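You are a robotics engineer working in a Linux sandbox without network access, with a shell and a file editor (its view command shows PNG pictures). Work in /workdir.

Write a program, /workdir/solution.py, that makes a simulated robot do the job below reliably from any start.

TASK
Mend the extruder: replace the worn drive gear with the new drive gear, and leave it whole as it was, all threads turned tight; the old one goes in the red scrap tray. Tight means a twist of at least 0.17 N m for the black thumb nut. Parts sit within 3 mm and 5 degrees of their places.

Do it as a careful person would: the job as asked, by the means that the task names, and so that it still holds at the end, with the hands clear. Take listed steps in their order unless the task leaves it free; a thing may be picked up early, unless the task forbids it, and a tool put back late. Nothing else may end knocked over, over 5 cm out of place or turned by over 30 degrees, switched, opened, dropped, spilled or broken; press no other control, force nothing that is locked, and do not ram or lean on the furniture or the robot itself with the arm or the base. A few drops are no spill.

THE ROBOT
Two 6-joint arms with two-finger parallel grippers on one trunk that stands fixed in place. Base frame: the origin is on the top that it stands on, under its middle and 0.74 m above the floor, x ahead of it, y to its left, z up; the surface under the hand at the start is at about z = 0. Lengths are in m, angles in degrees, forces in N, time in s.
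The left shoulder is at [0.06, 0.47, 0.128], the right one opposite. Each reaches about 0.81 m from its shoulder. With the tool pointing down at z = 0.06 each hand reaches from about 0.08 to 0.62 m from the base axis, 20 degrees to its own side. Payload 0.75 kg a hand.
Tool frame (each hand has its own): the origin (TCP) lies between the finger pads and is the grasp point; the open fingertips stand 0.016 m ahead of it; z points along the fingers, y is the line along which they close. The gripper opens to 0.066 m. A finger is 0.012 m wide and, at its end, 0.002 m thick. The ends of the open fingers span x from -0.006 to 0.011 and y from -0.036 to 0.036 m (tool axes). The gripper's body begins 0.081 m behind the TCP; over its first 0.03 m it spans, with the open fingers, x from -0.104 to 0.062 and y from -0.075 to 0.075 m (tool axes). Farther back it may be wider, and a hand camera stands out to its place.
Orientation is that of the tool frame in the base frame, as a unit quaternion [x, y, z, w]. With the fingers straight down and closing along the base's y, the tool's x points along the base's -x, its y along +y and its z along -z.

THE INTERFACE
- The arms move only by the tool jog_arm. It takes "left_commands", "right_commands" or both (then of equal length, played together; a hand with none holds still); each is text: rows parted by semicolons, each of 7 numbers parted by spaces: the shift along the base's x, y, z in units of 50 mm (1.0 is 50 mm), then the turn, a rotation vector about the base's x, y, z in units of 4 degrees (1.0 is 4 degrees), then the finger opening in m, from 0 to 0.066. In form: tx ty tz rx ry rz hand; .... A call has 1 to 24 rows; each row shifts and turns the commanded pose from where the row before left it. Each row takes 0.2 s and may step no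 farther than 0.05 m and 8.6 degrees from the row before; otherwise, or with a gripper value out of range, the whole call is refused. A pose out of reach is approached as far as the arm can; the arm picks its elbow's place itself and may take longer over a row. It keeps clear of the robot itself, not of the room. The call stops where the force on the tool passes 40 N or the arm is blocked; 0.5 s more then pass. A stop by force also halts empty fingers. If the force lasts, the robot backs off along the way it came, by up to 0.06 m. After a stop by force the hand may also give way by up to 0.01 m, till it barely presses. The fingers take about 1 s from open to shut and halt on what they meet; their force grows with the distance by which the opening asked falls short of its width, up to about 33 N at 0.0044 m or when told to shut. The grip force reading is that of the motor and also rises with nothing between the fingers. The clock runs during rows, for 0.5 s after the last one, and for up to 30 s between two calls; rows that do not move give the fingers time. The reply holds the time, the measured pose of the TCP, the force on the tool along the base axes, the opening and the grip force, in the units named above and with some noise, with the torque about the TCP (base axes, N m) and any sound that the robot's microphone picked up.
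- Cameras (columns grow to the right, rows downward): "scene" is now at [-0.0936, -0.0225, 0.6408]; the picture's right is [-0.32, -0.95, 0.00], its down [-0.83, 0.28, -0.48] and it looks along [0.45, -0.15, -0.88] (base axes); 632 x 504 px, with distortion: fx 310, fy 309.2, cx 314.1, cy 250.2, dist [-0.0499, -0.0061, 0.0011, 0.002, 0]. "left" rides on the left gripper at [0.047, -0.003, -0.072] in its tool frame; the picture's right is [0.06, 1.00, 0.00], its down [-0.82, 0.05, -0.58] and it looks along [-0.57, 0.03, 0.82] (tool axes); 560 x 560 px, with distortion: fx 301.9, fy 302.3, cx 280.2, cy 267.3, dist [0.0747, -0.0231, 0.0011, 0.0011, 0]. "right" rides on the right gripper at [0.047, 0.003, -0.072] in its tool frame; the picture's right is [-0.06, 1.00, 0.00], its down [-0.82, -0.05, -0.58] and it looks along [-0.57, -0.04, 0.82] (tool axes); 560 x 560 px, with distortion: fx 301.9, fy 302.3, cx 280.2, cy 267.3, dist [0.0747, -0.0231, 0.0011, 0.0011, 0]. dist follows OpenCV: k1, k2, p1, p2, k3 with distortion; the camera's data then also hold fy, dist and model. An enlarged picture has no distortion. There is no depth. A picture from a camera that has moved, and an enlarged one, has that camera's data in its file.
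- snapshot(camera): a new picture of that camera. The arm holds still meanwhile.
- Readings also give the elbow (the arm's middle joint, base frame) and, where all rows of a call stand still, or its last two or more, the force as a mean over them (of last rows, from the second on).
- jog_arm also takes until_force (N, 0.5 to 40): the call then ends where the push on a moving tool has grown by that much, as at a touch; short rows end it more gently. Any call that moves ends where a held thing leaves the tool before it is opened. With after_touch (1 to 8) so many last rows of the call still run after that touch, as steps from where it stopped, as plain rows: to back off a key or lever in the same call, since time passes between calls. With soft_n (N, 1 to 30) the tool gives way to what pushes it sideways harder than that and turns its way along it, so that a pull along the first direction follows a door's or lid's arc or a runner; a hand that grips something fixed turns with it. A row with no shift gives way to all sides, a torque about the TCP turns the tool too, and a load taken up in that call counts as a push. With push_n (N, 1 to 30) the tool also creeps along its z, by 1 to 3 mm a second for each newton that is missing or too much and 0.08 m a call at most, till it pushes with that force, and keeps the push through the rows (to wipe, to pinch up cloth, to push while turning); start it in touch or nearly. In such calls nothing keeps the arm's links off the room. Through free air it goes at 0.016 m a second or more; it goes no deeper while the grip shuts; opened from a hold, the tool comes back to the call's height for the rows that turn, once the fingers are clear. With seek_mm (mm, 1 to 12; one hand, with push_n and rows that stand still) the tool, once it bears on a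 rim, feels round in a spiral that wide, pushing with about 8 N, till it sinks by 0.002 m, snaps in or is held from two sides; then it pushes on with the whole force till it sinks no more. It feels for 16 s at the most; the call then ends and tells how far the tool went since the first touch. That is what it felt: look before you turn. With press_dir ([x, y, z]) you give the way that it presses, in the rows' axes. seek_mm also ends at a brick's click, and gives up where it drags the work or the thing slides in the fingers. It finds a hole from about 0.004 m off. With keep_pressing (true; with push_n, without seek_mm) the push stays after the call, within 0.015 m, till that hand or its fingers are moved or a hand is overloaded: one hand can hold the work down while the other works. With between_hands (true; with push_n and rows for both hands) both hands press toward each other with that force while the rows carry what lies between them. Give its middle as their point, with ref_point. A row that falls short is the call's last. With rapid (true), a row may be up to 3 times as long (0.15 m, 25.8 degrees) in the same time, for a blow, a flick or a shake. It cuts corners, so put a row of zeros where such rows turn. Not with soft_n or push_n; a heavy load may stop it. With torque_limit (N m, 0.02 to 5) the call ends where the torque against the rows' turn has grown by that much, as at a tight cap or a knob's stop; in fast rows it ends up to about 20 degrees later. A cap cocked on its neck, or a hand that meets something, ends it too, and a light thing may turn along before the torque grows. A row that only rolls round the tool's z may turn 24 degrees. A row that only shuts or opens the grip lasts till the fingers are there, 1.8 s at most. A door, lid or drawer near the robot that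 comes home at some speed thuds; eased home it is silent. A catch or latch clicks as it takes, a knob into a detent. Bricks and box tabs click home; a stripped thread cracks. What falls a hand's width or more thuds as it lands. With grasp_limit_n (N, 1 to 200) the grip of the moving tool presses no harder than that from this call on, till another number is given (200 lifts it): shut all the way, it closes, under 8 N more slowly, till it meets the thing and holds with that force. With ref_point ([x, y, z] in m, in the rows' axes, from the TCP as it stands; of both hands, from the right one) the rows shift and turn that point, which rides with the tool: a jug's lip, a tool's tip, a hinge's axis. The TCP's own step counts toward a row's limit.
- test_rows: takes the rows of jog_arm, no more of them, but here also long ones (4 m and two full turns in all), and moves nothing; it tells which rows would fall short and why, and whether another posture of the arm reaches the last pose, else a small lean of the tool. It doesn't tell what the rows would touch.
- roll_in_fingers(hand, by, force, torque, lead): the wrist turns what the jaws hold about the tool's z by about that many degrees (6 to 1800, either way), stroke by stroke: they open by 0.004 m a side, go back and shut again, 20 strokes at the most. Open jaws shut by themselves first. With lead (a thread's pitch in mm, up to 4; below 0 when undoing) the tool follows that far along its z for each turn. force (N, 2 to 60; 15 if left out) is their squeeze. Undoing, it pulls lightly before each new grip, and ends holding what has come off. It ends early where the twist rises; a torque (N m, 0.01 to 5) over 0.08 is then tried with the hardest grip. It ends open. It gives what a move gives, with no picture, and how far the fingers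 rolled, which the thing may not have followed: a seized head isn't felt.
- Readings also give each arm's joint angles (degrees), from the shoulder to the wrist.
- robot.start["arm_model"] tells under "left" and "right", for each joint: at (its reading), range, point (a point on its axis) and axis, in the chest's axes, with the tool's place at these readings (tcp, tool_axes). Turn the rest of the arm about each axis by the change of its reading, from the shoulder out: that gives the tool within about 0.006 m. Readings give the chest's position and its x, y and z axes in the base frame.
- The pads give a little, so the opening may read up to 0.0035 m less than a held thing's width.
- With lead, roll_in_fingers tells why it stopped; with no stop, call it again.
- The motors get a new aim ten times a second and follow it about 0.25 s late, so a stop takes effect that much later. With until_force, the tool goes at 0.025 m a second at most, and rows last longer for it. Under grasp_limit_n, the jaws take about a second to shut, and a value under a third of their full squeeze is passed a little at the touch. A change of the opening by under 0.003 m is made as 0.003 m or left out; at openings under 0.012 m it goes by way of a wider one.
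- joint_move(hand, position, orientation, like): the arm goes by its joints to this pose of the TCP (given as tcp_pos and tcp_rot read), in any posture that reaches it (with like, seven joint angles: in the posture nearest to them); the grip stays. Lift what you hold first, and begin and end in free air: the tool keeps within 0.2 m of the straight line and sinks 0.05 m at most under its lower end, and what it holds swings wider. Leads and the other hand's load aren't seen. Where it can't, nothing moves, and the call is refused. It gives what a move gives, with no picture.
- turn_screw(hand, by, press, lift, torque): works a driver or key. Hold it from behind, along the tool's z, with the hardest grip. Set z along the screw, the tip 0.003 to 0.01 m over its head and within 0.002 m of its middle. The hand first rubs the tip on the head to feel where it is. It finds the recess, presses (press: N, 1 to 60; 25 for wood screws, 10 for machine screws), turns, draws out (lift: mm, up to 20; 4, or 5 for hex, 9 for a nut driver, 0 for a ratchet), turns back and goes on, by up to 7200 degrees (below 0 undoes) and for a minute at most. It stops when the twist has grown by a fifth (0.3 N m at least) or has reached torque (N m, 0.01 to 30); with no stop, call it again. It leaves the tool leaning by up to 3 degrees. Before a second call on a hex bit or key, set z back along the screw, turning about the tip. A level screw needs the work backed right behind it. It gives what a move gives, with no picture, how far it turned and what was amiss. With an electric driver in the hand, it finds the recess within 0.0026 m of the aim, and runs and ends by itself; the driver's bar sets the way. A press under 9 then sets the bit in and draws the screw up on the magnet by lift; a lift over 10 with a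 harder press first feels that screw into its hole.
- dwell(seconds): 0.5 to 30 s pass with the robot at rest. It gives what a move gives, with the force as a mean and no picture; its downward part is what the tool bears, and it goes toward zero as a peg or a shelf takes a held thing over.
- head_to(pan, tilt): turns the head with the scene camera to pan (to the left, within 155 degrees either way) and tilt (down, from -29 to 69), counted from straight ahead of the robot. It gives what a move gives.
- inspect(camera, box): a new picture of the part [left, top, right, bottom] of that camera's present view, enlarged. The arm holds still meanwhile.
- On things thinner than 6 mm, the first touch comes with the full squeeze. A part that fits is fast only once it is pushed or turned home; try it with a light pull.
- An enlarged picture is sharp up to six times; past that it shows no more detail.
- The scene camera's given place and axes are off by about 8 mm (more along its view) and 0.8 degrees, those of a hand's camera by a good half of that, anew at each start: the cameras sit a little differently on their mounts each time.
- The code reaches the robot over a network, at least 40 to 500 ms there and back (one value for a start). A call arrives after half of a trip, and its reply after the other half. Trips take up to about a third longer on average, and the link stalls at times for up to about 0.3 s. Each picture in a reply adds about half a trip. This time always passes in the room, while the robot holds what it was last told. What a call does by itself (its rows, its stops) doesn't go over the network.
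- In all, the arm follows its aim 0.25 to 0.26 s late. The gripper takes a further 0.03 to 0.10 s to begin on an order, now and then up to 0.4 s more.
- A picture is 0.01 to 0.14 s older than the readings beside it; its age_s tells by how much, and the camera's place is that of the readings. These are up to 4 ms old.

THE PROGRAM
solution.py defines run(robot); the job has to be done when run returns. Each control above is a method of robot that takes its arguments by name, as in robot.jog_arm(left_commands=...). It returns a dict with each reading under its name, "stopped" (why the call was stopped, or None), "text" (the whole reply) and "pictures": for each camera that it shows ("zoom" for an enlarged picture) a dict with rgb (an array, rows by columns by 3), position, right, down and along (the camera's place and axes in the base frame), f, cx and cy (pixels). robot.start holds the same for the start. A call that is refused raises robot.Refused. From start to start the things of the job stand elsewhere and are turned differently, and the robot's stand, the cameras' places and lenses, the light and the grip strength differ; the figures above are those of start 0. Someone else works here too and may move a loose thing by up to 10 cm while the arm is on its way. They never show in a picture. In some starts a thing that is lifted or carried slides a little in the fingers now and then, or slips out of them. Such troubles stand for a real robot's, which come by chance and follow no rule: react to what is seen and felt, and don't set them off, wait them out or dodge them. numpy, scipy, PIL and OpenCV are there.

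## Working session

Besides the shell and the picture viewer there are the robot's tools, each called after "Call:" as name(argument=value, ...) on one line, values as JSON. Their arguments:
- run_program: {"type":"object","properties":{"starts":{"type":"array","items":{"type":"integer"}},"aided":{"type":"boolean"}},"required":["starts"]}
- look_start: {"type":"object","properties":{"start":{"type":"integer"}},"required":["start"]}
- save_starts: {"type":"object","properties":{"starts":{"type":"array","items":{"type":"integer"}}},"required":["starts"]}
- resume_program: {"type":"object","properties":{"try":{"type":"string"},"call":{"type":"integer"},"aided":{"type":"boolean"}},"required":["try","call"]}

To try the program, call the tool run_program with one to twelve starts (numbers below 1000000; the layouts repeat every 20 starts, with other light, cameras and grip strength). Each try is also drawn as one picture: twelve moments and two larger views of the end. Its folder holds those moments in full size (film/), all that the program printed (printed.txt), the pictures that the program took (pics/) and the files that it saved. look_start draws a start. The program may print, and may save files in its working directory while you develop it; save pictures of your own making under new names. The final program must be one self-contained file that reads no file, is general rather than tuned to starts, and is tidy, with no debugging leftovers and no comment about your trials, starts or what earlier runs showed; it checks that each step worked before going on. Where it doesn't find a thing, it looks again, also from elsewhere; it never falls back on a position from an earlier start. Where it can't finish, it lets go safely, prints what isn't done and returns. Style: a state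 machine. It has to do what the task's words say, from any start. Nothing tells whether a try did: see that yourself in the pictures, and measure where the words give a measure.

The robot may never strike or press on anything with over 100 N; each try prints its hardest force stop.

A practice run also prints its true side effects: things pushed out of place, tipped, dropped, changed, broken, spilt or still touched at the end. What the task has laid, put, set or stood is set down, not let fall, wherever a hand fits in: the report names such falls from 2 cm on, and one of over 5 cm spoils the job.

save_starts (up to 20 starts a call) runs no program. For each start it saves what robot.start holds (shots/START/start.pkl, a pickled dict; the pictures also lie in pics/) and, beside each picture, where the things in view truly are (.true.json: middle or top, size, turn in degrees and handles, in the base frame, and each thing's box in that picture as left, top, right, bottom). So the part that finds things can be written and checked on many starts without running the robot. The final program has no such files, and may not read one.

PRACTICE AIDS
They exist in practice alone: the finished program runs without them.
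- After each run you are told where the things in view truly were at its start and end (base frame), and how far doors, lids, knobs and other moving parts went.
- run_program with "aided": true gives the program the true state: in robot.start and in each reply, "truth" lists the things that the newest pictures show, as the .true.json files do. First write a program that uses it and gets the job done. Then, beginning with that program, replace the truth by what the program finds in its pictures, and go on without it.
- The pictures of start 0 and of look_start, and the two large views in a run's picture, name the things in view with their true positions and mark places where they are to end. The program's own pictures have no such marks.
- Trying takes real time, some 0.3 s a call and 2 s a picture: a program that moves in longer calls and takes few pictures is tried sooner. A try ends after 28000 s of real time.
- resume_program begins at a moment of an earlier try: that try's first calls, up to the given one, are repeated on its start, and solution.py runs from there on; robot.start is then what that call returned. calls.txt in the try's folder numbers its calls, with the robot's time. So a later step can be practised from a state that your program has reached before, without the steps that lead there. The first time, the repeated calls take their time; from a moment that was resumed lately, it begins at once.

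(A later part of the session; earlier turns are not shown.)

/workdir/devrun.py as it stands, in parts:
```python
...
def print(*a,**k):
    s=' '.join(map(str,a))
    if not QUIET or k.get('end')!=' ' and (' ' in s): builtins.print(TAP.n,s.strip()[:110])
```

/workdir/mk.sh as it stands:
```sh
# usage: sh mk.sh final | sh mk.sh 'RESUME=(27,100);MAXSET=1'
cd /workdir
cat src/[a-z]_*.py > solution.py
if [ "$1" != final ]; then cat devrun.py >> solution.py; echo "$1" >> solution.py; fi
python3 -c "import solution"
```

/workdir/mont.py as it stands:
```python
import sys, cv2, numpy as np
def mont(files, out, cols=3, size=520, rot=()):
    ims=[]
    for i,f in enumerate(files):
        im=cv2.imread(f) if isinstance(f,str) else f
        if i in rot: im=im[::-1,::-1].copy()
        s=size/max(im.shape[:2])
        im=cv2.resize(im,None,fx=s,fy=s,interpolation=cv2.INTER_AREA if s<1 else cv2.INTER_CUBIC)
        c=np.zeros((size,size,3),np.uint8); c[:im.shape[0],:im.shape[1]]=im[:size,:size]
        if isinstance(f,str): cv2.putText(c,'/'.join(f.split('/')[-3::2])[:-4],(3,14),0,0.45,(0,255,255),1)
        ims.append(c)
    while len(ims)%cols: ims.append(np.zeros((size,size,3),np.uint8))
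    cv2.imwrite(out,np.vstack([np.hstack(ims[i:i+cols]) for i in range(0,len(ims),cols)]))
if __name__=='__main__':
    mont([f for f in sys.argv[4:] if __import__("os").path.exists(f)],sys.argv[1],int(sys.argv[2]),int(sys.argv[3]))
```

View /workdir/tmp/m.png

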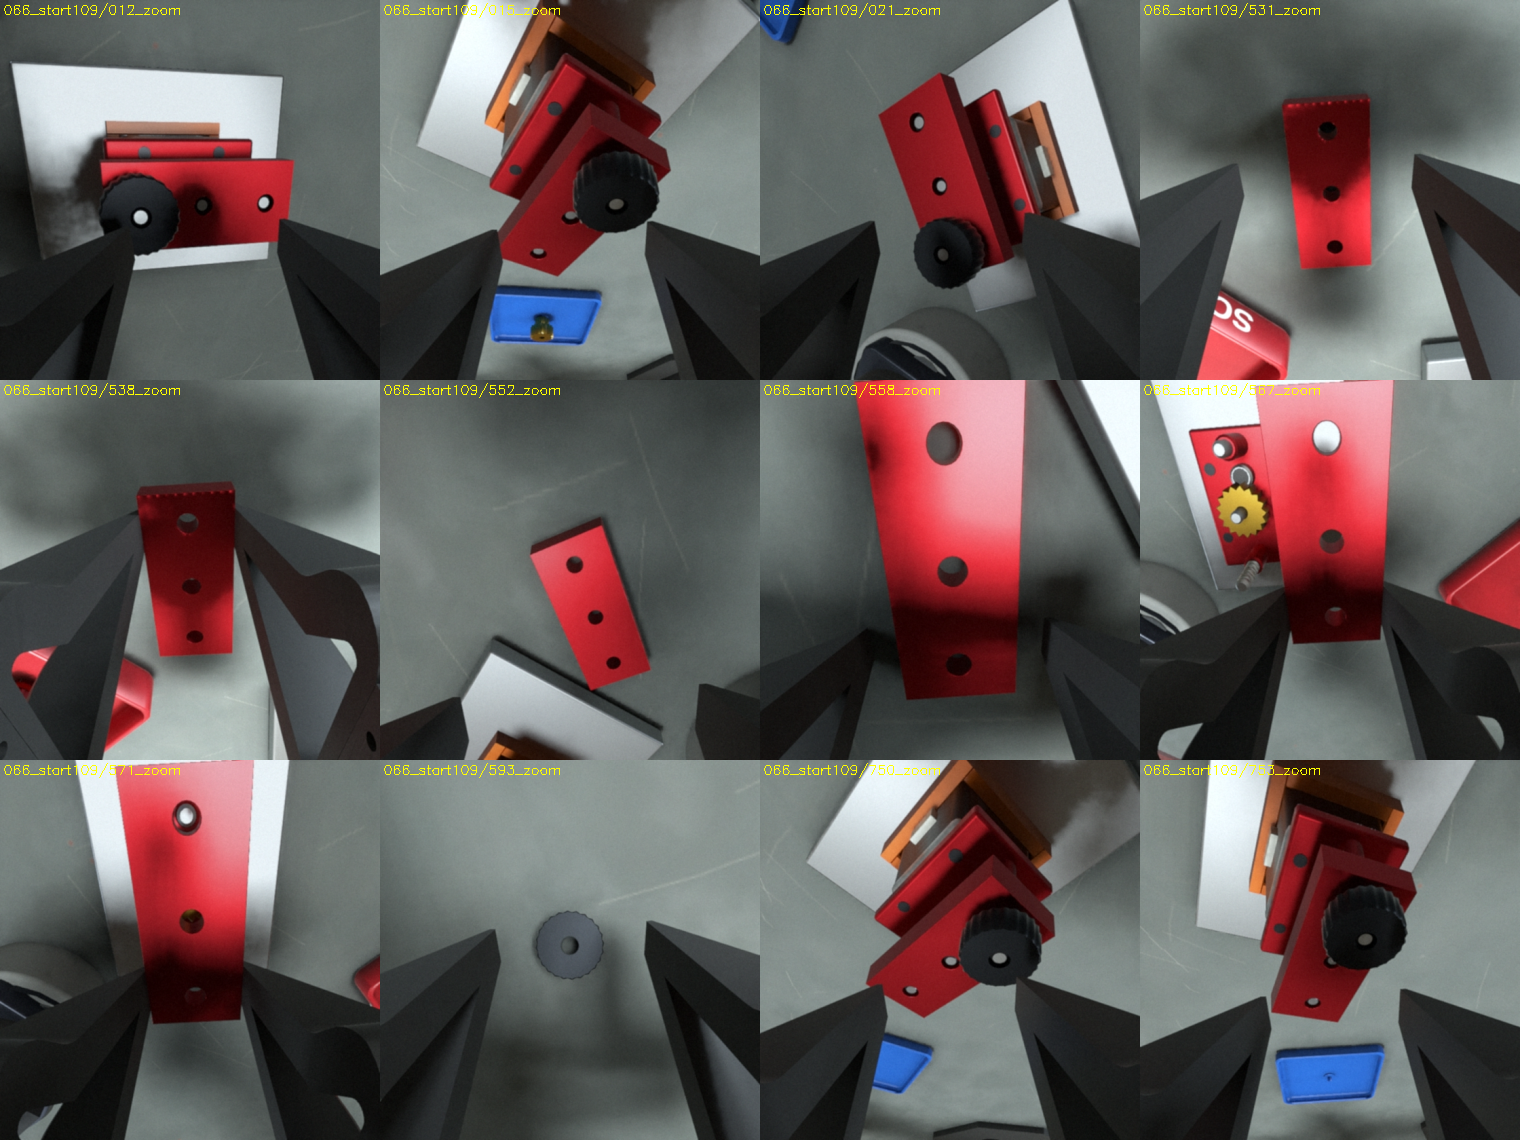

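Call:
run_program(starts=[112,113,114,115,116,117,118,119,122,129])

```text
start 112: the program ran to its end; ended at 706 s after 387 calls; force stops 0; side effects: none; picture: runs/067_start112/film.png
truly, at the start (base frame, m): extruder middle [0.168, 0.061, 0.051], turned -131.0 degrees; new drive gear middle [0.229, 0.224, 0.016], turned -88.0 degrees; extruder cover middle [0.168, 0.061, 0.084], turned -131.0 degrees; black thumb nut middle [0.152, 0.043, 0.096], turned -131.0 degrees; scrap top [0.222, -0.182, 0.004], turned -126.0 degrees; extruder leaflet middle [0.457, 0.062, 0.133], turned -77.0 degrees; blue parts tray middle [0.229, 0.224, 0.006], turned -88.0 degrees; red scrap tray middle [0.222, -0.182, 0.013], turned -126.0 degrees; teal refill coil middle [0.45, 0.42, 0.018], turned -172.0 degrees
truly, at the end (base frame, m): extruder middle [0.164, 0.063, 0.051], turned -134.0 degrees; new drive gear middle [0.164, 0.062, 0.068], turned 107.0 degrees; extruder cover middle [0.164, 0.062, 0.084], turned -135.0 degrees; black thumb nut middle [0.147, 0.045, 0.096], turned -23.0 degrees; worn drive gear middle [0.221, -0.181, 0.014], turned -150.0 degrees; scrap top [0.222, -0.182, 0.004], turned -126.0 degrees; blue parts tray middle [0.229, 0.224, 0.006], turned -88.0 degrees; red scrap tray middle [0.222, -0.182, 0.013], turned -126.0 degrees; teal refill coil middle [0.45, 0.42, 0.018], turned -172.0 degrees; extruder leaflet middle [0.457, 0.062, 0.133], turned -77.0 degrees
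survey
unscrew
park
take_off
park
take_off
scrap
pick_up
fit
pick_up
fit
pick_up
fit
tighten
  twist on the nut: 0.45 N m
check
the extruder is mended

start 113: the program ran to its end; ended at 746 s after 396 calls; force stops 0; side effects: none; picture: runs/067_start113/film.png
truly, at the start (base frame, m): extruder middle [0.332, -0.001, 0.051], turned -99.0 degrees; new drive gear middle [0.29, 0.155, 0.016], turned -87.0 degrees; extruder cover middle [0.332, -0.001, 0.084], turned -99.0 degrees; black thumb nut middle [0.329, -0.024, 0.096], turned -99.0 degrees; scrap top [0.284, -0.205, 0.004], turned -69.0 degrees; red scrap tray middle [0.284, -0.205, 0.013], turned -69.0 degrees; blue parts tray middle [0.29, 0.155, 0.006], turned -87.0 degrees; extruder leaflet middle [0.536, 0.04, 0.133], turned -85.0 degrees; teal refill coil middle [0.5, 0.42, 0.018], turned -172.0 degrees
truly, at the end (base frame, m): extruder middle [0.332, -0.003, 0.051], turned -101.0 degrees; new drive gear middle [0.332, -0.003, 0.068], turned -96.0 degrees; extruder cover middle [0.332, -0.002, 0.084], turned -100.0 degrees; black thumb nut middle [0.328, -0.026, 0.096], turned 11.0 degrees; worn drive gear middle [0.284, -0.207, 0.014], turned -130.0 degrees; scrap top [0.284, -0.205, 0.004], turned -69.0 degrees; red scrap tray middle [0.284, -0.205, 0.013], turned -69.0 degrees; blue parts tray middle [0.291, 0.156, 0.006], turned -87.0 degrees; teal refill coil middle [0.5, 0.42, 0.018], turned -172.0 degrees; extruder leaflet middle [0.536, 0.04, 0.133], turned -85.0 degrees
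survey
unscrew
park
take_off
park
take_off
scrap
pick_up
pick_up
fit
pick_up
fit
pick_up
fit
tighten
  twist on the nut: 0.43 N m
check
the extruder is mended

start 114: the program ran to its end; ended at 783 s after 387 calls; force stops 0; side effects: none; picture: runs/067_start114/film.png
truly, at the start (base frame, m): extruder middle [0.18, 0.017, 0.051], turned -74.0 degrees; new drive gear middle [0.219, 0.234, 0.016], turned -80.0 degrees; extruder cover middle [0.18, 0.017, 0.084], turned -74.0 degrees; black thumb nut middle [0.187, -0.006, 0.096], turned -74.0 degrees; scrap top [0.229, -0.194, 0.004], turned -85.0 degrees; extruder leaflet middle [0.454, 0.067, 0.133], turned -77.0 degrees; red scrap tray middle [0.229, -0.194, 0.013], turned -85.0 degrees; blue parts tray middle [0.219, 0.234, 0.006], turned -80.0 degrees; teal refill coil middle [0.45, 0.42, 0.018], turned -172.0 degrees
truly, at the end (base frame, m): extruder middle [0.181, 0.015, 0.051], turned -75.0 degrees; new drive gear middle [0.181, 0.015, 0.068], turned 138.0 degrees; extruder cover middle [0.181, 0.015, 0.084], turned -75.0 degrees; black thumb nut middle [0.187, -0.008, 0.096], turned 14.0 degrees; worn drive gear middle [0.229, -0.194, 0.014], turned -90.0 degrees; scrap top [0.229, -0.194, 0.004], turned -85.0 degrees; blue parts tray middle [0.219, 0.234, 0.006], turned -80.0 degrees; red scrap tray middle [0.229, -0.194, 0.013], turned -85.0 degrees; teal refill coil middle [0.45, 0.42, 0.018], turned -172.0 degrees; extruder leaflet middle [0.454, 0.067, 0.133], turned -77.0 degrees
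survey
unscrew
park
take_off
park
take_off
scrap
pick_up
pick_up
fit
pick_up
fit
pick_up
fit
tighten
  twist on the nut: 0.43 N m
check
the extruder is mended

start 115: the program ran to its end; ended at 662 s after 393 calls; force stops 0; side effects: none; picture: runs/067_start115/film.png
truly, at the start (base frame, m): extruder middle [0.241, -0.02, 0.051], turned -138.0 degrees; new drive gear middle [0.28, 0.188, 0.016], turned -86.0 degrees; extruder cover middle [0.241, -0.02, 0.084], turned -138.0 degrees; black thumb nut middle [0.224, -0.036, 0.096], turned -138.0 degrees; scrap top [0.291, -0.236, 0.004], turned -80.0 degrees; red scrap tray middle [0.291, -0.236, 0.013], turned -80.0 degrees; extruder leaflet middle [0.52, 0.007, 0.133], turned -85.0 degrees; blue parts tray middle [0.28, 0.188, 0.006], turned -86.0 degrees; teal refill coil middle [0.5, 0.37, 0.018], turned -172.0 degrees
truly, at the end (base frame, m): extruder middle [0.238, -0.022, 0.051], turned -134.0 degrees; new drive gear middle [0.237, -0.022, 0.068], turned -120.0 degrees; extruder cover middle [0.237, -0.022, 0.084], turned -134.0 degrees; black thumb nut middle [0.221, -0.039, 0.096], turned 177.0 degrees; worn drive gear middle [0.291, -0.234, 0.014], turned -138.0 degrees; scrap top [0.291, -0.236, 0.004], turned -80.0 degrees; red scrap tray middle [0.291, -0.236, 0.013], turned -80.0 degrees; blue parts tray middle [0.281, 0.188, 0.006], turned -86.0 degrees; teal refill coil middle [0.5, 0.37, 0.018], turned -172.0 degrees; extruder leaflet middle [0.52, 0.007, 0.133], turned -85.0 degrees
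survey
unscrew
park
take_off
park
take_off
scrap
pick_up
fit
pick_up
fit
pick_up
fit
tighten
  twist on the nut: 0.38 N m
check
the extruder is mended

start 116: the program ran to its end; ended at 732 s after 445 calls; force stops 0; side effects: none; picture: runs/067_start116/film.png
truly, at the start (base frame, m): extruder middle [0.358, -0.068, 0.051], turned -103.0 degrees; new drive gear middle [0.355, 0.182, 0.016], turned -95.0 degrees; extruder cover middle [0.358, -0.067, 0.084], turned -103.0 degrees; black thumb nut middle [0.353, -0.091, 0.096], turned -103.0 degrees; scrap top [0.353, -0.242, 0.004], turned -79.0 degrees; red scrap tray middle [0.353, -0.242, 0.013], turned -79.0 degrees; blue parts tray middle [0.355, 0.182, 0.006], turned -95.0 degrees; extruder leaflet middle [0.561, 0.005, 0.133], turned -88.0 degrees; teal refill coil middle [0.55, 0.37, 0.018], turned -172.0 degrees
truly, at the end (base frame, m): extruder middle [0.358, -0.073, 0.051], turned -107.0 degrees; new drive gear middle [0.358, -0.073, 0.068], turned -86.0 degrees; extruder cover middle [0.358, -0.074, 0.084], turned -107.0 degrees; black thumb nut middle [0.351, -0.096, 0.096], turned -116.0 degrees; worn drive gear middle [0.355, -0.241, 0.014], turned -136.0 degrees; scrap top [0.353, -0.242, 0.004], turned -79.0 degrees; red scrap tray middle [0.353, -0.242, 0.013], turned -79.0 degrees; blue parts tray middle [0.356, 0.182, 0.006], turned -95.0 degrees; teal refill coil middle [0.55, 0.37, 0.018], turned -172.0 degrees
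survey
unscrew
park
take_off
park
take_off
scrap
pick_up
pick_up
fit
pick_up
fit
pick_up
fit
tighten
  twist on the nut: 0.42 N m
check
the extruder is mended

start 117: the program ran to its end; ended at 720 s after 421 calls; force stops 0; side effects: none; picture: runs/067_start117/film.png
truly, at the start (base frame, m): extruder middle [0.241, 0.014, 0.051], turned -57.0 degrees; new drive gear middle [0.225, 0.215, 0.016], turned -66.0 degrees; extruder cover middle [0.241, 0.014, 0.084], turned -57.0 degrees; black thumb nut middle [0.254, -0.006, 0.096], turned -57.0 degrees; scrap top [0.225, -0.201, 0.004], turned -91.0 degrees; extruder leaflet middle [0.48, 0.096, 0.133], turned -86.0 degrees; blue parts tray middle [0.225, 0.215, 0.006], turned -66.0 degrees; red scrap tray middle [0.225, -0.201, 0.013], turned -91.0 degrees; teal refill coil middle [0.45, 0.42, 0.018], turned -172.0 degrees
truly, at the end (base frame, m): extruder middle [0.239, 0.01, 0.051], turned -60.0 degrees; new drive gear middle [0.239, 0.01, 0.068], turned -168.0 degrees; extruder cover middle [0.239, 0.01, 0.084], turned -60.0 degrees; black thumb nut middle [0.251, -0.011, 0.096], turned 68.0 degrees; worn drive gear middle [0.226, -0.202, 0.014], turned -88.0 degrees; scrap top [0.225, -0.201, 0.004], turned -91.0 degrees; blue parts tray middle [0.225, 0.214, 0.006], turned -66.0 degrees; red scrap tray middle [0.225, -0.201, 0.013], turned -91.0 degrees; teal refill coil middle [0.45, 0.42, 0.018], turned -172.0 degrees; extruder leaflet middle [0.48, 0.096, 0.133], turned -86.0 degrees
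survey
unscrew
park
take_off
park
take_off
scrap
pick_up
fit
pick_up
fit
pick_up
fit
tighten
  twist on the nut: 0.43 N m
check
the extruder is mended

start 118: the program ran to its end; ended at 677 s after 395 calls; force stops 0; side effects: none; picture: runs/067_start118/film.png
truly, at the start (base frame, m): extruder middle [0.24, -0.01, 0.051], turned -131.0 degrees; new drive gear middle [0.238, 0.181, 0.016], turned -93.0 degrees; extruder cover middle [0.24, -0.01, 0.084], turned -131.0 degrees; black thumb nut middle [0.224, -0.028, 0.096], turned -131.0 degrees; scrap top [0.25, -0.181, 0.004], turned -90.0 degrees; extruder leaflet middle [0.473, -0.096, 0.133], turned -78.0 degrees; red scrap tray middle [0.25, -0.181, 0.013], turned -90.0 degrees; blue parts tray middle [0.238, 0.181, 0.006], turned -93.0 degrees; teal refill coil middle [0.45, 0.42, 0.018], turned -172.0 degrees
truly, at the end (base frame, m): extruder middle [0.236, -0.013, 0.051], turned -128.0 degrees; new drive gear middle [0.236, -0.013, 0.068], turned 87.0 degrees; extruder cover middle [0.236, -0.013, 0.084], turned -128.0 degrees; black thumb nut middle [0.221, -0.032, 0.096], turned -165.0 degrees; worn drive gear middle [0.251, -0.177, 0.014], turned -122.0 degrees; scrap top [0.251, -0.181, 0.004], turned -90.0 degrees; red scrap tray middle [0.251, -0.181, 0.013], turned -90.0 degrees; blue parts tray middle [0.239, 0.181, 0.006], turned -93.0 degrees; teal refill coil middle [0.45, 0.42, 0.018], turned -172.0 degrees; extruder leaflet middle [0.473, -0.096, 0.133], turned -78.0 degrees
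survey
unscrew
park
take_off
park
take_off
scrap
pick_up
fit
pick_up
fit
pick_up
fit
tighten
  twist on the nut: 0.38 N m
check
the extruder is mended

start 119: the program ran to its end; ended at 684 s after 389 calls; force stops 0; side effects: none; picture: runs/067_start119/film.png
truly, at the start (base frame, m): extruder middle [0.172, 0.021, 0.051], turned -98.0 degrees; new drive gear middle [0.254, 0.217, 0.016], turned -126.0 degrees; extruder cover middle [0.172, 0.021, 0.084], turned -98.0 degrees; black thumb nut middle [0.168, -0.003, 0.096], turned -98.0 degrees; scrap top [0.227, -0.196, 0.004], turned -74.0 degrees; extruder leaflet middle [0.487, -0.056, 0.133], turned -87.0 degrees; blue parts tray middle [0.254, 0.217, 0.006], turned -126.0 degrees; red scrap tray middle [0.227, -0.196, 0.013], turned -74.0 degrees; teal refill coil middle [0.45, 0.42, 0.018], turned -172.0 degrees
truly, at the end (base frame, m): extruder middle [0.169, 0.024, 0.051], turned -101.0 degrees; new drive gear middle [0.169, 0.024, 0.068], turned -93.0 degrees; extruder cover middle [0.169, 0.024, 0.084], turned -101.0 degrees; black thumb nut middle [0.164, 0.0, 0.096], turned -78.0 degrees; worn drive gear middle [0.227, -0.193, 0.014], turned -118.0 degrees; scrap top [0.227, -0.196, 0.004], turned -74.0 degrees; blue parts tray middle [0.254, 0.217, 0.006], turned -126.0 degrees; red scrap tray middle [0.227, -0.196, 0.013], turned -74.0 degrees; teal refill coil middle [0.45, 0.42, 0.018], turned -172.0 degrees; extruder leaflet middle [0.487, -0.056, 0.133], turned -87.0 degrees
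survey
unscrew
park
take_off
park
take_off
scrap
pick_up
fit
pick_up
fit
pick_up
fit
tighten
  twist on the nut: 0.49 N m
check
the extruder is mended

start 122: the program ran to its end; ended at 833 s after 406 calls; force stops 0; side effects: none; picture: runs/067_start122/film.png
truly, at the start (base frame, m): extruder middle [0.366, -0.007, 0.051], turned -63.0 degrees; new drive gear middle [0.348, 0.145, 0.016], turned -88.0 degrees; extruder cover middle [0.366, -0.007, 0.084], turned -63.0 degrees; black thumb nut middle [0.377, -0.028, 0.096], turned -63.0 degrees; worn drive gear middle [0.366, -0.007, 0.068], turned -63.0 degrees; scrap top [0.319, -0.178, 0.004], turned -84.0 degrees; red scrap tray middle [0.319, -0.178, 0.013], turned -84.0 degrees; blue parts tray middle [0.348, 0.145, 0.006], turned -88.0 degrees; extruder leaflet middle [0.581, -0.024, 0.133], turned -93.0 degrees; teal refill coil middle [0.55, 0.42, 0.018], turned -172.0 degrees
truly, at the end (base frame, m): extruder middle [0.363, -0.014, 0.051], turned -69.0 degrees; new drive gear middle [0.363, -0.014, 0.068], turned -69.0 degrees; extruder cover middle [0.363, -0.013, 0.084], turned -68.0 degrees; black thumb nut middle [0.372, -0.036, 0.096], turned 148.0 degrees; worn drive gear middle [0.321, -0.178, 0.014], turned -102.0 degrees; scrap top [0.319, -0.178, 0.004], turned -84.0 degrees; red scrap tray middle [0.319, -0.178, 0.013], turned -84.0 degrees; blue parts tray middle [0.348, 0.145, 0.006], turned -88.0 degrees; teal refill coil middle [0.55, 0.42, 0.018], turned -172.0 degrees; extruder leaflet middle [0.581, -0.024, 0.133], turned -93.0 degrees
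survey
unscrew
park
take_off
park
take_off
scrap
pick_up
pick_up
fit
pick_up
fit
pick_up
fit
tighten
  twist on the nut: 0.41 N m
check
the extruder is mended

start 129: the program ran to its end; ended at 885 s after 521 calls; force stops 0; side effects: none; picture: runs/067_start129/film.png
truly, at the start (base frame, m): extruder middle [0.144, 0.003, 0.051], turned -136.0 degrees; new drive gear middle [0.223, 0.226, 0.016], turned -112.0 degrees; extruder cover middle [0.144, 0.003, 0.084], turned -136.0 degrees; black thumb nut middle [0.127, -0.013, 0.096], turned -136.0 degrees; scrap top [0.229, -0.192, 0.004], turned -90.0 degrees; extruder leaflet middle [0.482, 0.056, 0.133], turned -93.0 degrees; red scrap tray middle [0.229, -0.192, 0.013], turned -90.0 degrees; blue parts tray middle [0.223, 0.226, 0.006], turned -112.0 degrees; teal refill coil middle [0.45, 0.42, 0.018], turned -172.0 degrees
truly, at the end (base frame, m): extruder middle [0.142, 0.002, 0.051], turned -134.0 degrees; extruder cover middle [0.142, 0.002, 0.084], turned -134.0 degrees; black thumb nut middle [0.126, -0.015, 0.096], turned -90.0 degrees; worn drive gear middle [0.229, -0.19, 0.014], turned -152.0 degrees; scrap top [0.229, -0.192, 0.004], turned -90.0 degrees; blue parts tray middle [0.224, 0.225, 0.006], turned -112.0 degrees; red scrap tray middle [0.229, -0.192, 0.013], turned -90.0 degrees; teal refill coil middle [0.45, 0.42, 0.018], turned -172.0 degrees; extruder leaflet middle [0.482, 0.056, 0.133], turned -93.0 degrees
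survey
unscrew
park
take_off
park
take_off
scrap
pick_up
fit
pick_up
  the cover is missing
survey
search
pick_up
fit
pick_up
fit
tighten
  twist on the nut: 0.41 N m
check
the extruder is mended
```

```bash
cd /workdir; head -30 runs/066_start100/calls.txt | tr '\n' ';'; P=runs/066_start100/pics; python3 mont.py tmp/m.png 4 340 $(ls $P/*_zoom.png | head -8)
```

```text
1 3.4 s jog_arm;2 6.6 s jog_arm;3 8.0 s head_to;4 8.2 s snapshot;5 8.6 s inspect;6 11.8 s inspect;7 15.0 s inspect;8 18.0 s inspect;9 26.1 s jog_arm;10 26.3 s inspect;11 32.1 s jog_arm;12 32.3 s inspect;13 38.2 s jog_arm;14 38.4 s inspect;15 44.6 s jog_arm;16 49.4 s jog_arm;17 49.6 s inspect;18 50.1 s inspect;19 56.0 s jog_arm;20 56.1 s inspect;21 58.1 s jog_arm;22 59.8 s jog_arm;23 60.0 s inspect;24 62.1 s jog_arm;25 63.6 s jog_arm;26 66.2 s jog_arm;27 66.4 s inspect;28 67.8 s jog_arm;29 68.9 s jog_arm;30 72.8 s jog_arm;
```

View /workdir/tmp/m.png

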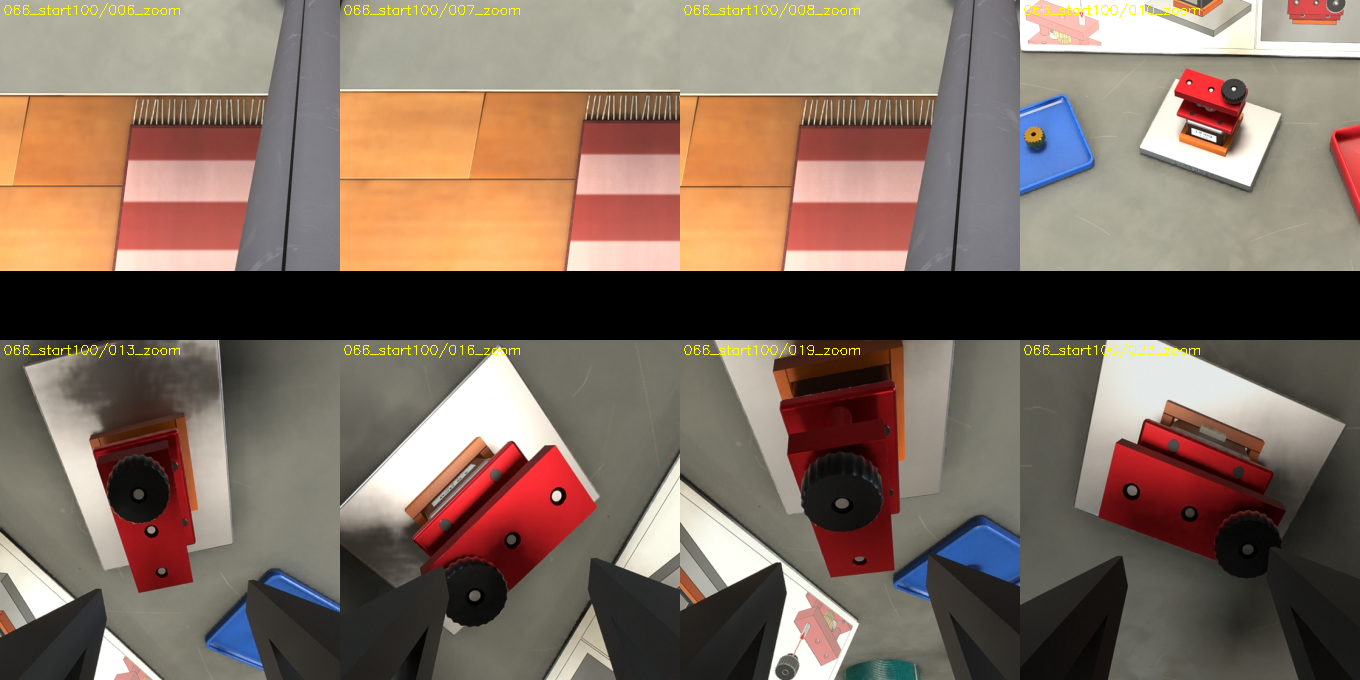

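```bash
cd /workdir; ls runs/066_start100/pics/*.png | xargs -n1 basename | head -34 | tr '\n' ' '; echo; sed -n 30,75p runs/066_start100/calls.txt | tr '\n' ';'; echo; ls runs/067_start129/pics/*.png | xargs -n1 basename | tail -48 | tr '\n' ' '
```

```text
000_left.png 000_right.png 000_scene.png 005_scene.png 006_zoom.png 007_zoom.png 008_zoom.png 010_zoom.png 013_zoom.png 016_zoom.png 019_zoom.png 023_zoom.png 024_zoom.png 028_zoom.png 031_zoom.png 036_zoom.png 046_zoom.png 056_zoom.png 061_scene.png 062_zoom.png 065_zoom.png 068_zoom.png 073_zoom.png 082_zoom.png 093_zoom.png 102_zoom.png 111_zoom.png 119_zoom.png 123_zoom.png 129_zoom.png 136_zoom.png 137_zoom.png 141_zoom.png 149_zoom.png 
30 72.8 s jog_arm;31 73.9 s jog_arm;32 75.4 s jog_arm;33 79.3 s jog_arm;34 79.5 s inspect;35 81.3 s jog_arm;36 82.4 s jog_arm;37 83.7 s jog_arm;38 87.6 s jog_arm;39 88.8 s jog_arm;40 90.3 s jog_arm;41 94.2 s jog_arm;42 94.4 s inspect;43 98.8 s jog_arm;44 103.8 s jog_arm;45 105.0 s head_to;46 105.2 s snapshot;47 105.6 s inspect;48 111.8 s jog_arm;49 112.0 s inspect;50 114.6 s jog_arm;51 116.7 s jog_arm;52 116.9 s inspect;53 118.8 s jog_arm;54 120.4 s jog_arm;55 122.9 s jog_arm;56 123.1 s inspect;57 124.7 s jog_arm;58 125.8 s jog_arm;59 129.7 s jog_arm;60 131.0 s jog_arm;61 132.5 s jog_arm;62 136.4 s jog_arm;63 136.6 s inspect;64 138.4 s jog_arm;65 139.7 s jog_arm;66 140.8 s jog_arm;67 142.1 s jog_arm;68 146.0 s jog_arm;69 147.1 s jog_arm;70 148.7 s jog_arm;71 152.6 s jog_arm;72 152.8 s inspect;73 154.3 s jog_arm;74 155.5 s jog_arm;75 159.4 s jog_arm;
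305_zoom.png 311_zoom.png 324_zoom.png 326_zoom.png 329_zoom.png 333_scene.png 334_zoom.png 336_zoom.png 337_zoom.png 339_zoom.png 342_zoom.png 345_zoom.png 349_zoom.png 350_zoom.png 352_zoom.png 353_zoom.png 363_zoom.png 366_zoom.png 372_zoom.png 376_zoom.png 384_zoom.png 391_zoom.png 402_zoom.png 406_zoom.png 409_zoom.png 413_zoom.png 416_zoom.png 417_zoom.png 419_zoom.png 428_zoom.png 434_zoom.png 436_zoom.png 438_zoom.png 443_zoom.png 452_zoom.png 459_zoom.png 467_zoom.png 476_zoom.png 488_zoom.png 495_zoom.png 504_zoom.png 512_zoom.png 523_zoom.png 532_zoom.png 542_zoom.png 550_zoom.png 568_zoom.png 572_zoom.png xargs: basename: terminated by signal 13
```

```bash
cd /workdir; P=runs/066_start100/pics; Q=runs/067_start129/pics; python3 mont.py tmp/m.png 4 340 $P/036_zoom.png $P/046_zoom.png $P/056_zoom.png $P/073_zoom.png $Q/329_zoom.png $Q/333_scene.png $Q/349_zoom.png $Q/572_zoom.png
```

```text
(no output)
```

View /workdir/tmp/m.png

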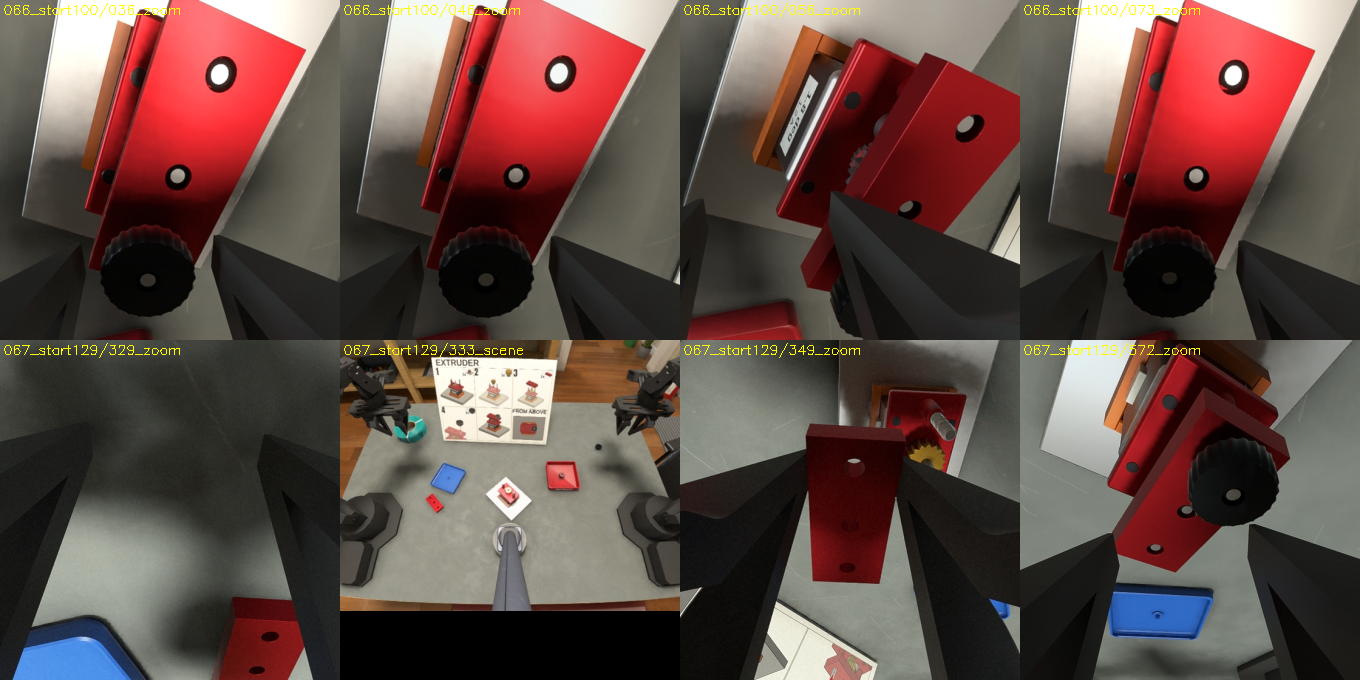

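```bash
cd /workdir; for n in 036 046 056 073; do cat runs/066_start100/pics/${n}_zoom.json | cut -c1-260; echo; done; sh mk.sh 'STOP="park"'
```

```text
{"position": [0.3098, 0.0327, 0.1777], "right": [0.9986, -0.0076, 0.0537], "down": [-0.0384, -0.8001, 0.5986], "along": [0.0384, -0.5999, -0.7992], "f": 575.0, "cx": 226.2, "cy": 464.4, "age_s": 0.048}

{"position": [0.3085, 0.034, 0.1773], "right": [0.9979, -0.0012, 0.0656], "down": [-0.0413, -0.7891, 0.6128], "along": [0.051, -0.6142, -0.7875], "f": 575.2, "cx": 222.6, "cy": 466.2, "age_s": 0.029}

{"position": [0.2919, 0.0449, 0.1783], "right": [0.9992, 0.0264, 0.0301], "down": [0.0035, -0.8072, 0.5904], "along": [0.0399, -0.5897, -0.8066], "f": 577.5, "cx": 127.6, "cy": 392.1, "age_s": 0.055}

{"position": [0.3098, 0.0312, 0.1809], "right": [0.9984, -0.0173, 0.0536], "down": [-0.0459, -0.802, 0.5956], "along": [0.0326, -0.5971, -0.8015], "f": 574.7, "cx": 231.7, "cy": 473.4, "age_s": 0.034}
```

Call:
run_program(starts=[100], aided=true)

```text
start 100: the program ran to its end; ended at 174 s after 89 calls; force stops 0; side effects: ex nut is still touched; picture: runs/068_start100/film.png
truly, at the start (base frame, m): extruder middle [0.32, 0.005, 0.051], turned -112.0 degrees; new drive gear middle [0.305, 0.196, 0.016], turned -65.0 degrees; extruder cover middle [0.32, 0.005, 0.084], turned -112.0 degrees; black thumb nut middle [0.311, -0.017, 0.096], turned -112.0 degrees; scrap top [0.274, -0.19, 0.004], turned -75.0 degrees; red scrap tray middle [0.274, -0.19, 0.013], turned -75.0 degrees; blue parts tray middle [0.305, 0.196, 0.006], turned -65.0 degrees; extruder leaflet middle [0.529, 0.02, 0.133], turned -91.0 degrees; teal refill coil middle [0.5, 0.42, 0.018], turned -172.0 degrees
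truly, at the end (base frame, m): extruder middle [0.32, 0.005, 0.051], turned -112.0 degrees; new drive gear middle [0.305, 0.196, 0.016], turned -65.0 degrees; extruder cover middle [0.32, 0.005, 0.084], turned -112.0 degrees; black thumb nut middle [0.312, -0.018, 0.121], turned 100.0 degrees; scrap top [0.274, -0.19, 0.004], turned -75.0 degrees; red scrap tray middle [0.274, -0.19, 0.013], turned -75.0 degrees; extruder leaflet middle [0.529, 0.02, 0.133], turned -91.0 degrees; blue parts tray middle [0.305, 0.196, 0.006], turned -65.0 degrees; teal refill coil middle [0.5, 0.42, 0.018], turned -172.0 degrees
89 calls 89 pics 20 cpu 17
```

```bash
cd /workdir; sh mk.sh final; md5sum solution.py; grep -E "grip|spin|push|SAID|STOP|SETBACK|locate" runs/068_start100/log.txt | cut -c1-190 | sed -n '5,36p'; sed -n 20,44p runs/068_start100/calls.txt | tr '\n' ';'
```

```text
04e729c7ef5be8e713b714c7d9f98921  solution.py
  15    42  locate 0.75 [ 0.32 -0.11  0.47 -0.11  0.34  0.06]
  18    48  locate 0.77 [ 0.    0.1   0.4  -0.02 -0.06  0.01]
  20    51  locate 0.77 [ 0.01  0.03 -0.02  0.11 -0.1   0.03]
  24    57  locate 0.79 [ 0.43 -0.15  0.77 -0.18  0.19 -0.04]
  28    62  grip 23.70 0 [ 0.45  0.   22.8 ] [ 313.68    7.44    1.15 -111.23    0.09] ([0.32, 0.005, 0.051], -112.0, 0)
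  29    63    push [-0.04 -0.04 -0.  ] F [ -9.1 -18.5  -2.5] tw 0.01 w 23.70
  30    67    spin 300.00 roll 149.41 F [ -6.5 -13.4  -0.1] tw -0.08 w 22.80
  31    68    push [ 0.03 -0.12  0.03] F [ -9.9 -16.9  -5.1] tw 0.02 w 22.80
  34    74  locate 0.79 [-0.21  0.03 -0.   -0.03  0.03  0.05]
  35    75  grip 23.70 0.68 [ 0.52  0.   21.62] [ 313.42    7.43    1.15 -111.18    0.13] ([0.32, 0.005, 0.051], -112.0, 0)
  36    76    push [ 0.11  0.07 -0.  ] F [ -6.8 -13.5  -1.9] tw 0.06 w 23.70
  37    80    spin 300.00 roll 149.61 F [ 0.2 -0.6  1.1] tw -0.09 w 23.40
  38    82    push [-0.01 -0.11 -0.08] F [ -8.3 -18.1  -4.4] tw 0.04 w 23.40
  41    87  locate 0.79 [ 0.26 -0.06  0.07  0.02  0.02 -0.09]
  43    90  grip 23.70 1.46 [ 0.61  0.   20.79] [ 313.65    7.4     1.21 -111.27    0.13] ([0.32, 0.005, 0.051], -112.0, 0)
  44    92    push [-0.   -0.   -0.09] F [-4.6 -9.9 -0.5] tw -0.01 w 23.70
  45    95    spin 300.00 roll 149.30 F [ -5.6 -10.1   0.2] tw -0.05 w 23.70
  46    96    push [ 0.03  0.06 -0.02] F [ -9.9 -18.9  -3.4] tw 0.03 w 23.70
  49   102  locate 0.78 [-0.24  0.09 -0.11  0.01  0.06  0.07]
  51   105  grip 22.80 2.37 [ 0.4   0.   21.99] [ 313.33    7.51    1.1  -111.19    0.16] ([0.32, 0.005, 0.051], -112.0, 0)
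  52   106    push [0.   0.02 0.01] F [ 7.8 13.2  5.1] tw -0.03 w 22.80
  53   110    spin 300.00 roll 148.88 F [2.1 2.3 1. ] tw -0.11 w 22.80
  54   112    push [0.01 0.01 0.01] F [ -8.4 -16.1  -0.8] tw -0.01 w 22.80
  57   117  locate 0.77 [ 0.1  -0.02  0.14  0.    0.02 -0.07]
  59   120  grip 23.40 3.32 [ 0.27  0.   20.83] [ 313.4     7.5     1.24 -111.26    0.19] ([0.32, 0.005, 0.051], -112.0, 0)
  60   121    push [ 0. -0.  0.] F [ 2.2  2.7 -0.4] tw 0.05 w 23.40
  61   125    spin 300.00 roll 149.31 F [-10.  -19.8  -2.1] tw -0.05 w 22.80
  62   126    push [-0.05 -0.09  0.04] F [ -8.2 -16.6  -2.1] tw 0.12 w 22.80
  65   132  locate 0.77 [ 0.01  0.05 -0.35 -0.04  0.02  0.05]
  66   133  grip 23.70 4.09 [-0.01  0.   20.55] [ 313.38    7.5     0.89 -111.21    0.22] ([0.32, 0.005, 0.051], -112.0, 0)
  67   135    push [-0.  0.  0.] F [-1.9 -4.5 -0.5] tw 0.06 w 23.70
  68   138    spin 300.00 roll 148.99 F [ -5.7 -11.7   0.1] tw -0.07 w 23.70
20 50.8 s inspect;21 52.8 s jog_arm;22 54.1 s jog_arm;23 56.6 s jog_arm;24 56.8 s inspect;25 58.4 s jog_arm;26 59.7 s jog_arm;27 61.0 s jog_arm;28 62.1 s jog_arm;29 63.3 s jog_arm;30 67.2 s jog_arm;31 68.3 s jog_arm;32 69.8 s jog_arm;33 73.7 s jog_arm;34 73.9 s inspect;35 75.3 s jog_arm;36 76.4 s jog_arm;37 80.3 s jog_arm;38 81.6 s jog_arm;39 83.1 s jog_arm;40 87.1 s jog_arm;41 87.3 s inspect;42 89.1 s jog_arm;43 90.2 s jog_arm;44 91.5 s jog_arm;
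```

```bash
cd /workdir; cp solution.py tmp/final_v9.py; cat > solution.py <<'E'
def run(robot):
    s = robot.start
    print({k: s[k] for k in s if k.startswith("right") and "elbow" not in k}, s.get("stopped"))
    print([l for l in s.get("text", "").split("\n") if l.strip() and not l.startswith(("left", "right", "chest", "head pan", "t:"))])
E
```

```text
(no output)
```

Call:
resume_program(try="066_start100", call=38)

```text
start 100: the program ran to its end; ended at 88 s after 0 calls; force stops 0; side effects: ex nut is still touched; picture: runs/069_start100/film.png
truly, at the start (base frame, m): extruder middle [0.32, 0.005, 0.051], turned -112.0 degrees; new drive gear middle [0.305, 0.196, 0.016], turned -65.0 degrees; extruder cover middle [0.32, 0.005, 0.084], turned -112.0 degrees; black thumb nut middle [0.311, -0.017, 0.096], turned -112.0 degrees; scrap top [0.274, -0.19, 0.004], turned -75.0 degrees; red scrap tray middle [0.274, -0.19, 0.013], turned -75.0 degrees; blue parts tray middle [0.305, 0.196, 0.006], turned -65.0 degrees; extruder leaflet middle [0.529, 0.02, 0.133], turned -91.0 degrees; teal refill coil middle [0.5, 0.42, 0.018], turned -172.0 degrees
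truly, at the end (base frame, m): extruder middle [0.32, 0.005, 0.051], turned -112.0 degrees; new drive gear middle [0.305, 0.196, 0.016], turned -65.0 degrees; extruder cover middle [0.32, 0.005, 0.084], turned -112.0 degrees; black thumb nut middle [0.311, -0.017, 0.097], turned 110.0 degrees; scrap top [0.274, -0.19, 0.004], turned -75.0 degrees; red scrap tray middle [0.274, -0.19, 0.013], turned -75.0 degrees; extruder leaflet middle [0.529, 0.02, 0.133], turned -91.0 degrees; blue parts tray middle [0.305, 0.196, 0.006], turned -65.0 degrees; teal refill coil middle [0.5, 0.42, 0.018], turned -172.0 degrees
{'right_tcp_pos': [0.3121, -0.0158, 0.1099], 'right_tcp_rot': [0.961, 0.275, 0.017, 0.024], 'right_wrist_force': [-5.4, -12.4, -0.7], 'right_mean force': [-7.01, -13.15, -2.0], 'right_wrist_torque': [0.52, 0.05, -0.05], 'right_opening': 0.0234, 'right_grasp_force': 33.3, 'right_joint angles': [62.2, 35.5, 0.0, 59.9, -3.3, 85.2, -149.4], "right joints allow a turn about the tool's z of": [320.0, -20.0]} None
[]
```

Call:
resume_program(try="066_start100", call=40)

```text
start 100: the program ran to its end; ended at 90 s after 0 calls; force stops 0; side effects: none; picture: runs/070_start100/film.png
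truly, at the start (base frame, m): extruder middle [0.32, 0.005, 0.051], turned -112.0 degrees; new drive gear middle [0.305, 0.196, 0.016], turned -65.0 degrees; extruder cover middle [0.32, 0.005, 0.084], turned -112.0 degrees; black thumb nut middle [0.311, -0.017, 0.096], turned -112.0 degrees; scrap top [0.274, -0.19, 0.004], turned -75.0 degrees; red scrap tray middle [0.274, -0.19, 0.013], turned -75.0 degrees; blue parts tray middle [0.305, 0.196, 0.006], turned -65.0 degrees; extruder leaflet middle [0.529, 0.02, 0.133], turned -91.0 degrees; teal refill coil middle [0.5, 0.42, 0.018], turned -172.0 degrees
truly, at the end (base frame, m): extruder middle [0.32, 0.005, 0.051], turned -112.0 degrees; new drive gear middle [0.305, 0.196, 0.016], turned -65.0 degrees; extruder cover middle [0.32, 0.005, 0.084], turned -112.0 degrees; black thumb nut middle [0.311, -0.017, 0.097], turned 110.0 degrees; scrap top [0.274, -0.19, 0.004], turned -75.0 degrees; red scrap tray middle [0.274, -0.19, 0.013], turned -75.0 degrees; extruder leaflet middle [0.529, 0.02, 0.133], turned -91.0 degrees; blue parts tray middle [0.305, 0.196, 0.006], turned -65.0 degrees; teal refill coil middle [0.5, 0.42, 0.018], turned -172.0 degrees
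{'right_tcp_pos': [0.3128, -0.0144, 0.1099], 'right_tcp_rot': [0.961, 0.275, 0.015, 0.026], 'right_wrist_force': [7.4, 12.1, 3.3], 'right_mean force': [1.96, 4.17, 0.1], 'right_wrist_torque': [-0.3, 0.15, -0.01], 'right_opening': 0.0366, 'right_grasp_force': 0.1, 'right_joint angles': [62.2, 36.1, 0.0, 58.9, -3.4, 85.9, -149.5], "right joints allow a turn about the tool's z of": [320.0, -20.0]} None
[]
```

Call:
resume_program(try="066_start100", call=41)

```text
start 100: the program ran to its end; ended at 94 s after 0 calls; force stops 0; side effects: ex cover is still touched; ex nut is still touched; picture: runs/071_start100/film.png
truly, at the start (base frame, m): extruder middle [0.32, 0.005, 0.051], turned -112.0 degrees; new drive gear middle [0.305, 0.196, 0.016], turned -65.0 degrees; extruder cover middle [0.32, 0.005, 0.084], turned -112.0 degrees; black thumb nut middle [0.311, -0.017, 0.096], turned -112.0 degrees; scrap top [0.274, -0.19, 0.004], turned -75.0 degrees; red scrap tray middle [0.274, -0.19, 0.013], turned -75.0 degrees; blue parts tray middle [0.305, 0.196, 0.006], turned -65.0 degrees; extruder leaflet middle [0.529, 0.02, 0.133], turned -91.0 degrees; teal refill coil middle [0.5, 0.42, 0.018], turned -172.0 degrees
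truly, at the end (base frame, m): extruder middle [0.327, 0.002, 0.057], turned -112.0 degrees; new drive gear middle [0.305, 0.196, 0.016], turned -65.0 degrees; extruder cover middle [0.331, -0.001, 0.089], turned -111.0 degrees; black thumb nut middle [0.324, -0.023, 0.103], turned 111.0 degrees; worn drive gear middle [0.329, 0.001, 0.074], turned -112.0 degrees; scrap top [0.274, -0.19, 0.004], turned -75.0 degrees; red scrap tray middle [0.274, -0.19, 0.013], turned -75.0 degrees; blue parts tray middle [0.305, 0.196, 0.006], turned -65.0 degrees; extruder leaflet middle [0.529, 0.02, 0.133], turned -91.0 degrees; teal refill coil middle [0.5, 0.42, 0.018], turned -172.0 degrees
{'right_tcp_pos': [0.2949, -0.0034, 0.1073], 'right_tcp_rot': [0.676, 0.737, 0.004, 0.018], 'right_wrist_force': [-8.1, -0.3, -6.3], 'right_mean force': [-6.18, 7.11, -3.69], 'right_wrist_torque': [0.43, 0.18, 0.3], 'right_opening': 0.0345, 'right_grasp_force': 0.1, 'right_joint angles': [64.1, 35.9, 0.0, 59.7, -2.1, 84.5, 149.3], "right joints allow a turn about the tool's z of": [20.0, -320.0]} None
[]
```

```bash
cd /workdir; cat > solution.py <<'E'
import numpy as np
from scipy.spatial.transform import Rotation as R
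def run(robot):
    s = robot.start
    z = R.from_quat(s["right_tcp_rot"]).as_matrix()[:, 2]
    row = "0 0 0 %.2f %.2f %.2f 0.036" % tuple(z * 300 / 14 / 4)
    robot.inspect(camera="right", box=[130, 200, 430, 500])
    for k in range(7):
        r = robot.jog_arm(right_commands=";".join([row] * 2))
        print(r["right_tcp_pos"], r["right_joint angles"], r["right_wrist_torque"], r["right_opening"], r["stopped"])
        robot.inspect(camera="right", box=[130, 200, 430, 500])
E
```

```text
(no output)
```

Call:
resume_program(try="066_start100", call=40)

```text
start 100: the program ran to its end; ended at 101 s after 15 calls; force stops 0; side effects: none; picture: runs/072_start100/film.png
truly, at the start (base frame, m): extruder middle [0.32, 0.005, 0.051], turned -112.0 degrees; new drive gear middle [0.305, 0.196, 0.016], turned -65.0 degrees; extruder cover middle [0.32, 0.005, 0.084], turned -112.0 degrees; black thumb nut middle [0.311, -0.017, 0.096], turned -112.0 degrees; scrap top [0.274, -0.19, 0.004], turned -75.0 degrees; red scrap tray middle [0.274, -0.19, 0.013], turned -75.0 degrees; blue parts tray middle [0.305, 0.196, 0.006], turned -65.0 degrees; extruder leaflet middle [0.529, 0.02, 0.133], turned -91.0 degrees; teal refill coil middle [0.5, 0.42, 0.018], turned -172.0 degrees
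truly, at the end (base frame, m): extruder middle [0.32, 0.005, 0.051], turned -112.0 degrees; new drive gear middle [0.305, 0.196, 0.016], turned -65.0 degrees; extruder cover middle [0.32, 0.005, 0.084], turned -112.0 degrees; black thumb nut middle [0.311, -0.017, 0.097], turned 110.0 degrees; scrap top [0.274, -0.19, 0.004], turned -75.0 degrees; red scrap tray middle [0.274, -0.19, 0.013], turned -75.0 degrees; extruder leaflet middle [0.529, 0.02, 0.133], turned -91.0 degrees; blue parts tray middle [0.305, 0.196, 0.006], turned -65.0 degrees; teal refill coil middle [0.5, 0.42, 0.018], turned -172.0 degrees
[0.3131, -0.016, 0.1101] [62.5, 36.1, 0.0, 58.9, -4.4, 86.3, -106.7] [0.32, -0.04, 0.01] 0.0366 None
[0.3127, -0.0164, 0.1173] [62.7, 36.6, 0.0, 56.7, -4.8, 88.7, -63.4] [-0.1, 0.09, 0.0] 0.0366 None
[0.3126, -0.0164, 0.1175] [62.7, 37.5, 0.0, 55.1, -4.7, 90.4, -20.8] [0.25, -0.19, 0.04] 0.0366 None
[0.3112, -0.0151, 0.117] [62.4, 38.1, 0.0, 54.1, -3.5, 91.4, 21.5] [0.21, -0.24, 0.04] 0.0366 None
[0.3122, -0.0143, 0.1161] [62.1, 38.2, 0.0, 53.9, -2.7, 91.1, 64.1] [-0.19, -0.05, 0.04] 0.0366 None
[0.3121, -0.0138, 0.1097] [61.8, 38.2, 0.0, 55.2, -1.8, 89.7, 106.7] [-0.23, 0.18, 0.01] 0.0366 None
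[0.3116, -0.0136, 0.1029] [61.8, 37.8, 0.0, 57.2, -1.7, 87.5, 149.6] [0.08, 0.07, 0.03] 0.0366 None
```

```bash
cd /workdir; d=$(ls -d runs/*_start100 | tail -1); ls $d/pics | grep png | tr '\n' ' '; python3 mont.py tmp/m.png 4 340 $(ls $d/pics/*_zoom.png | tail -8)
```

```text
057_zoom.png 059_zoom.png 061_zoom.png 064_zoom.png 066_zoom.png 068_zoom.png 070_zoom.png 073_zoom.png 
```

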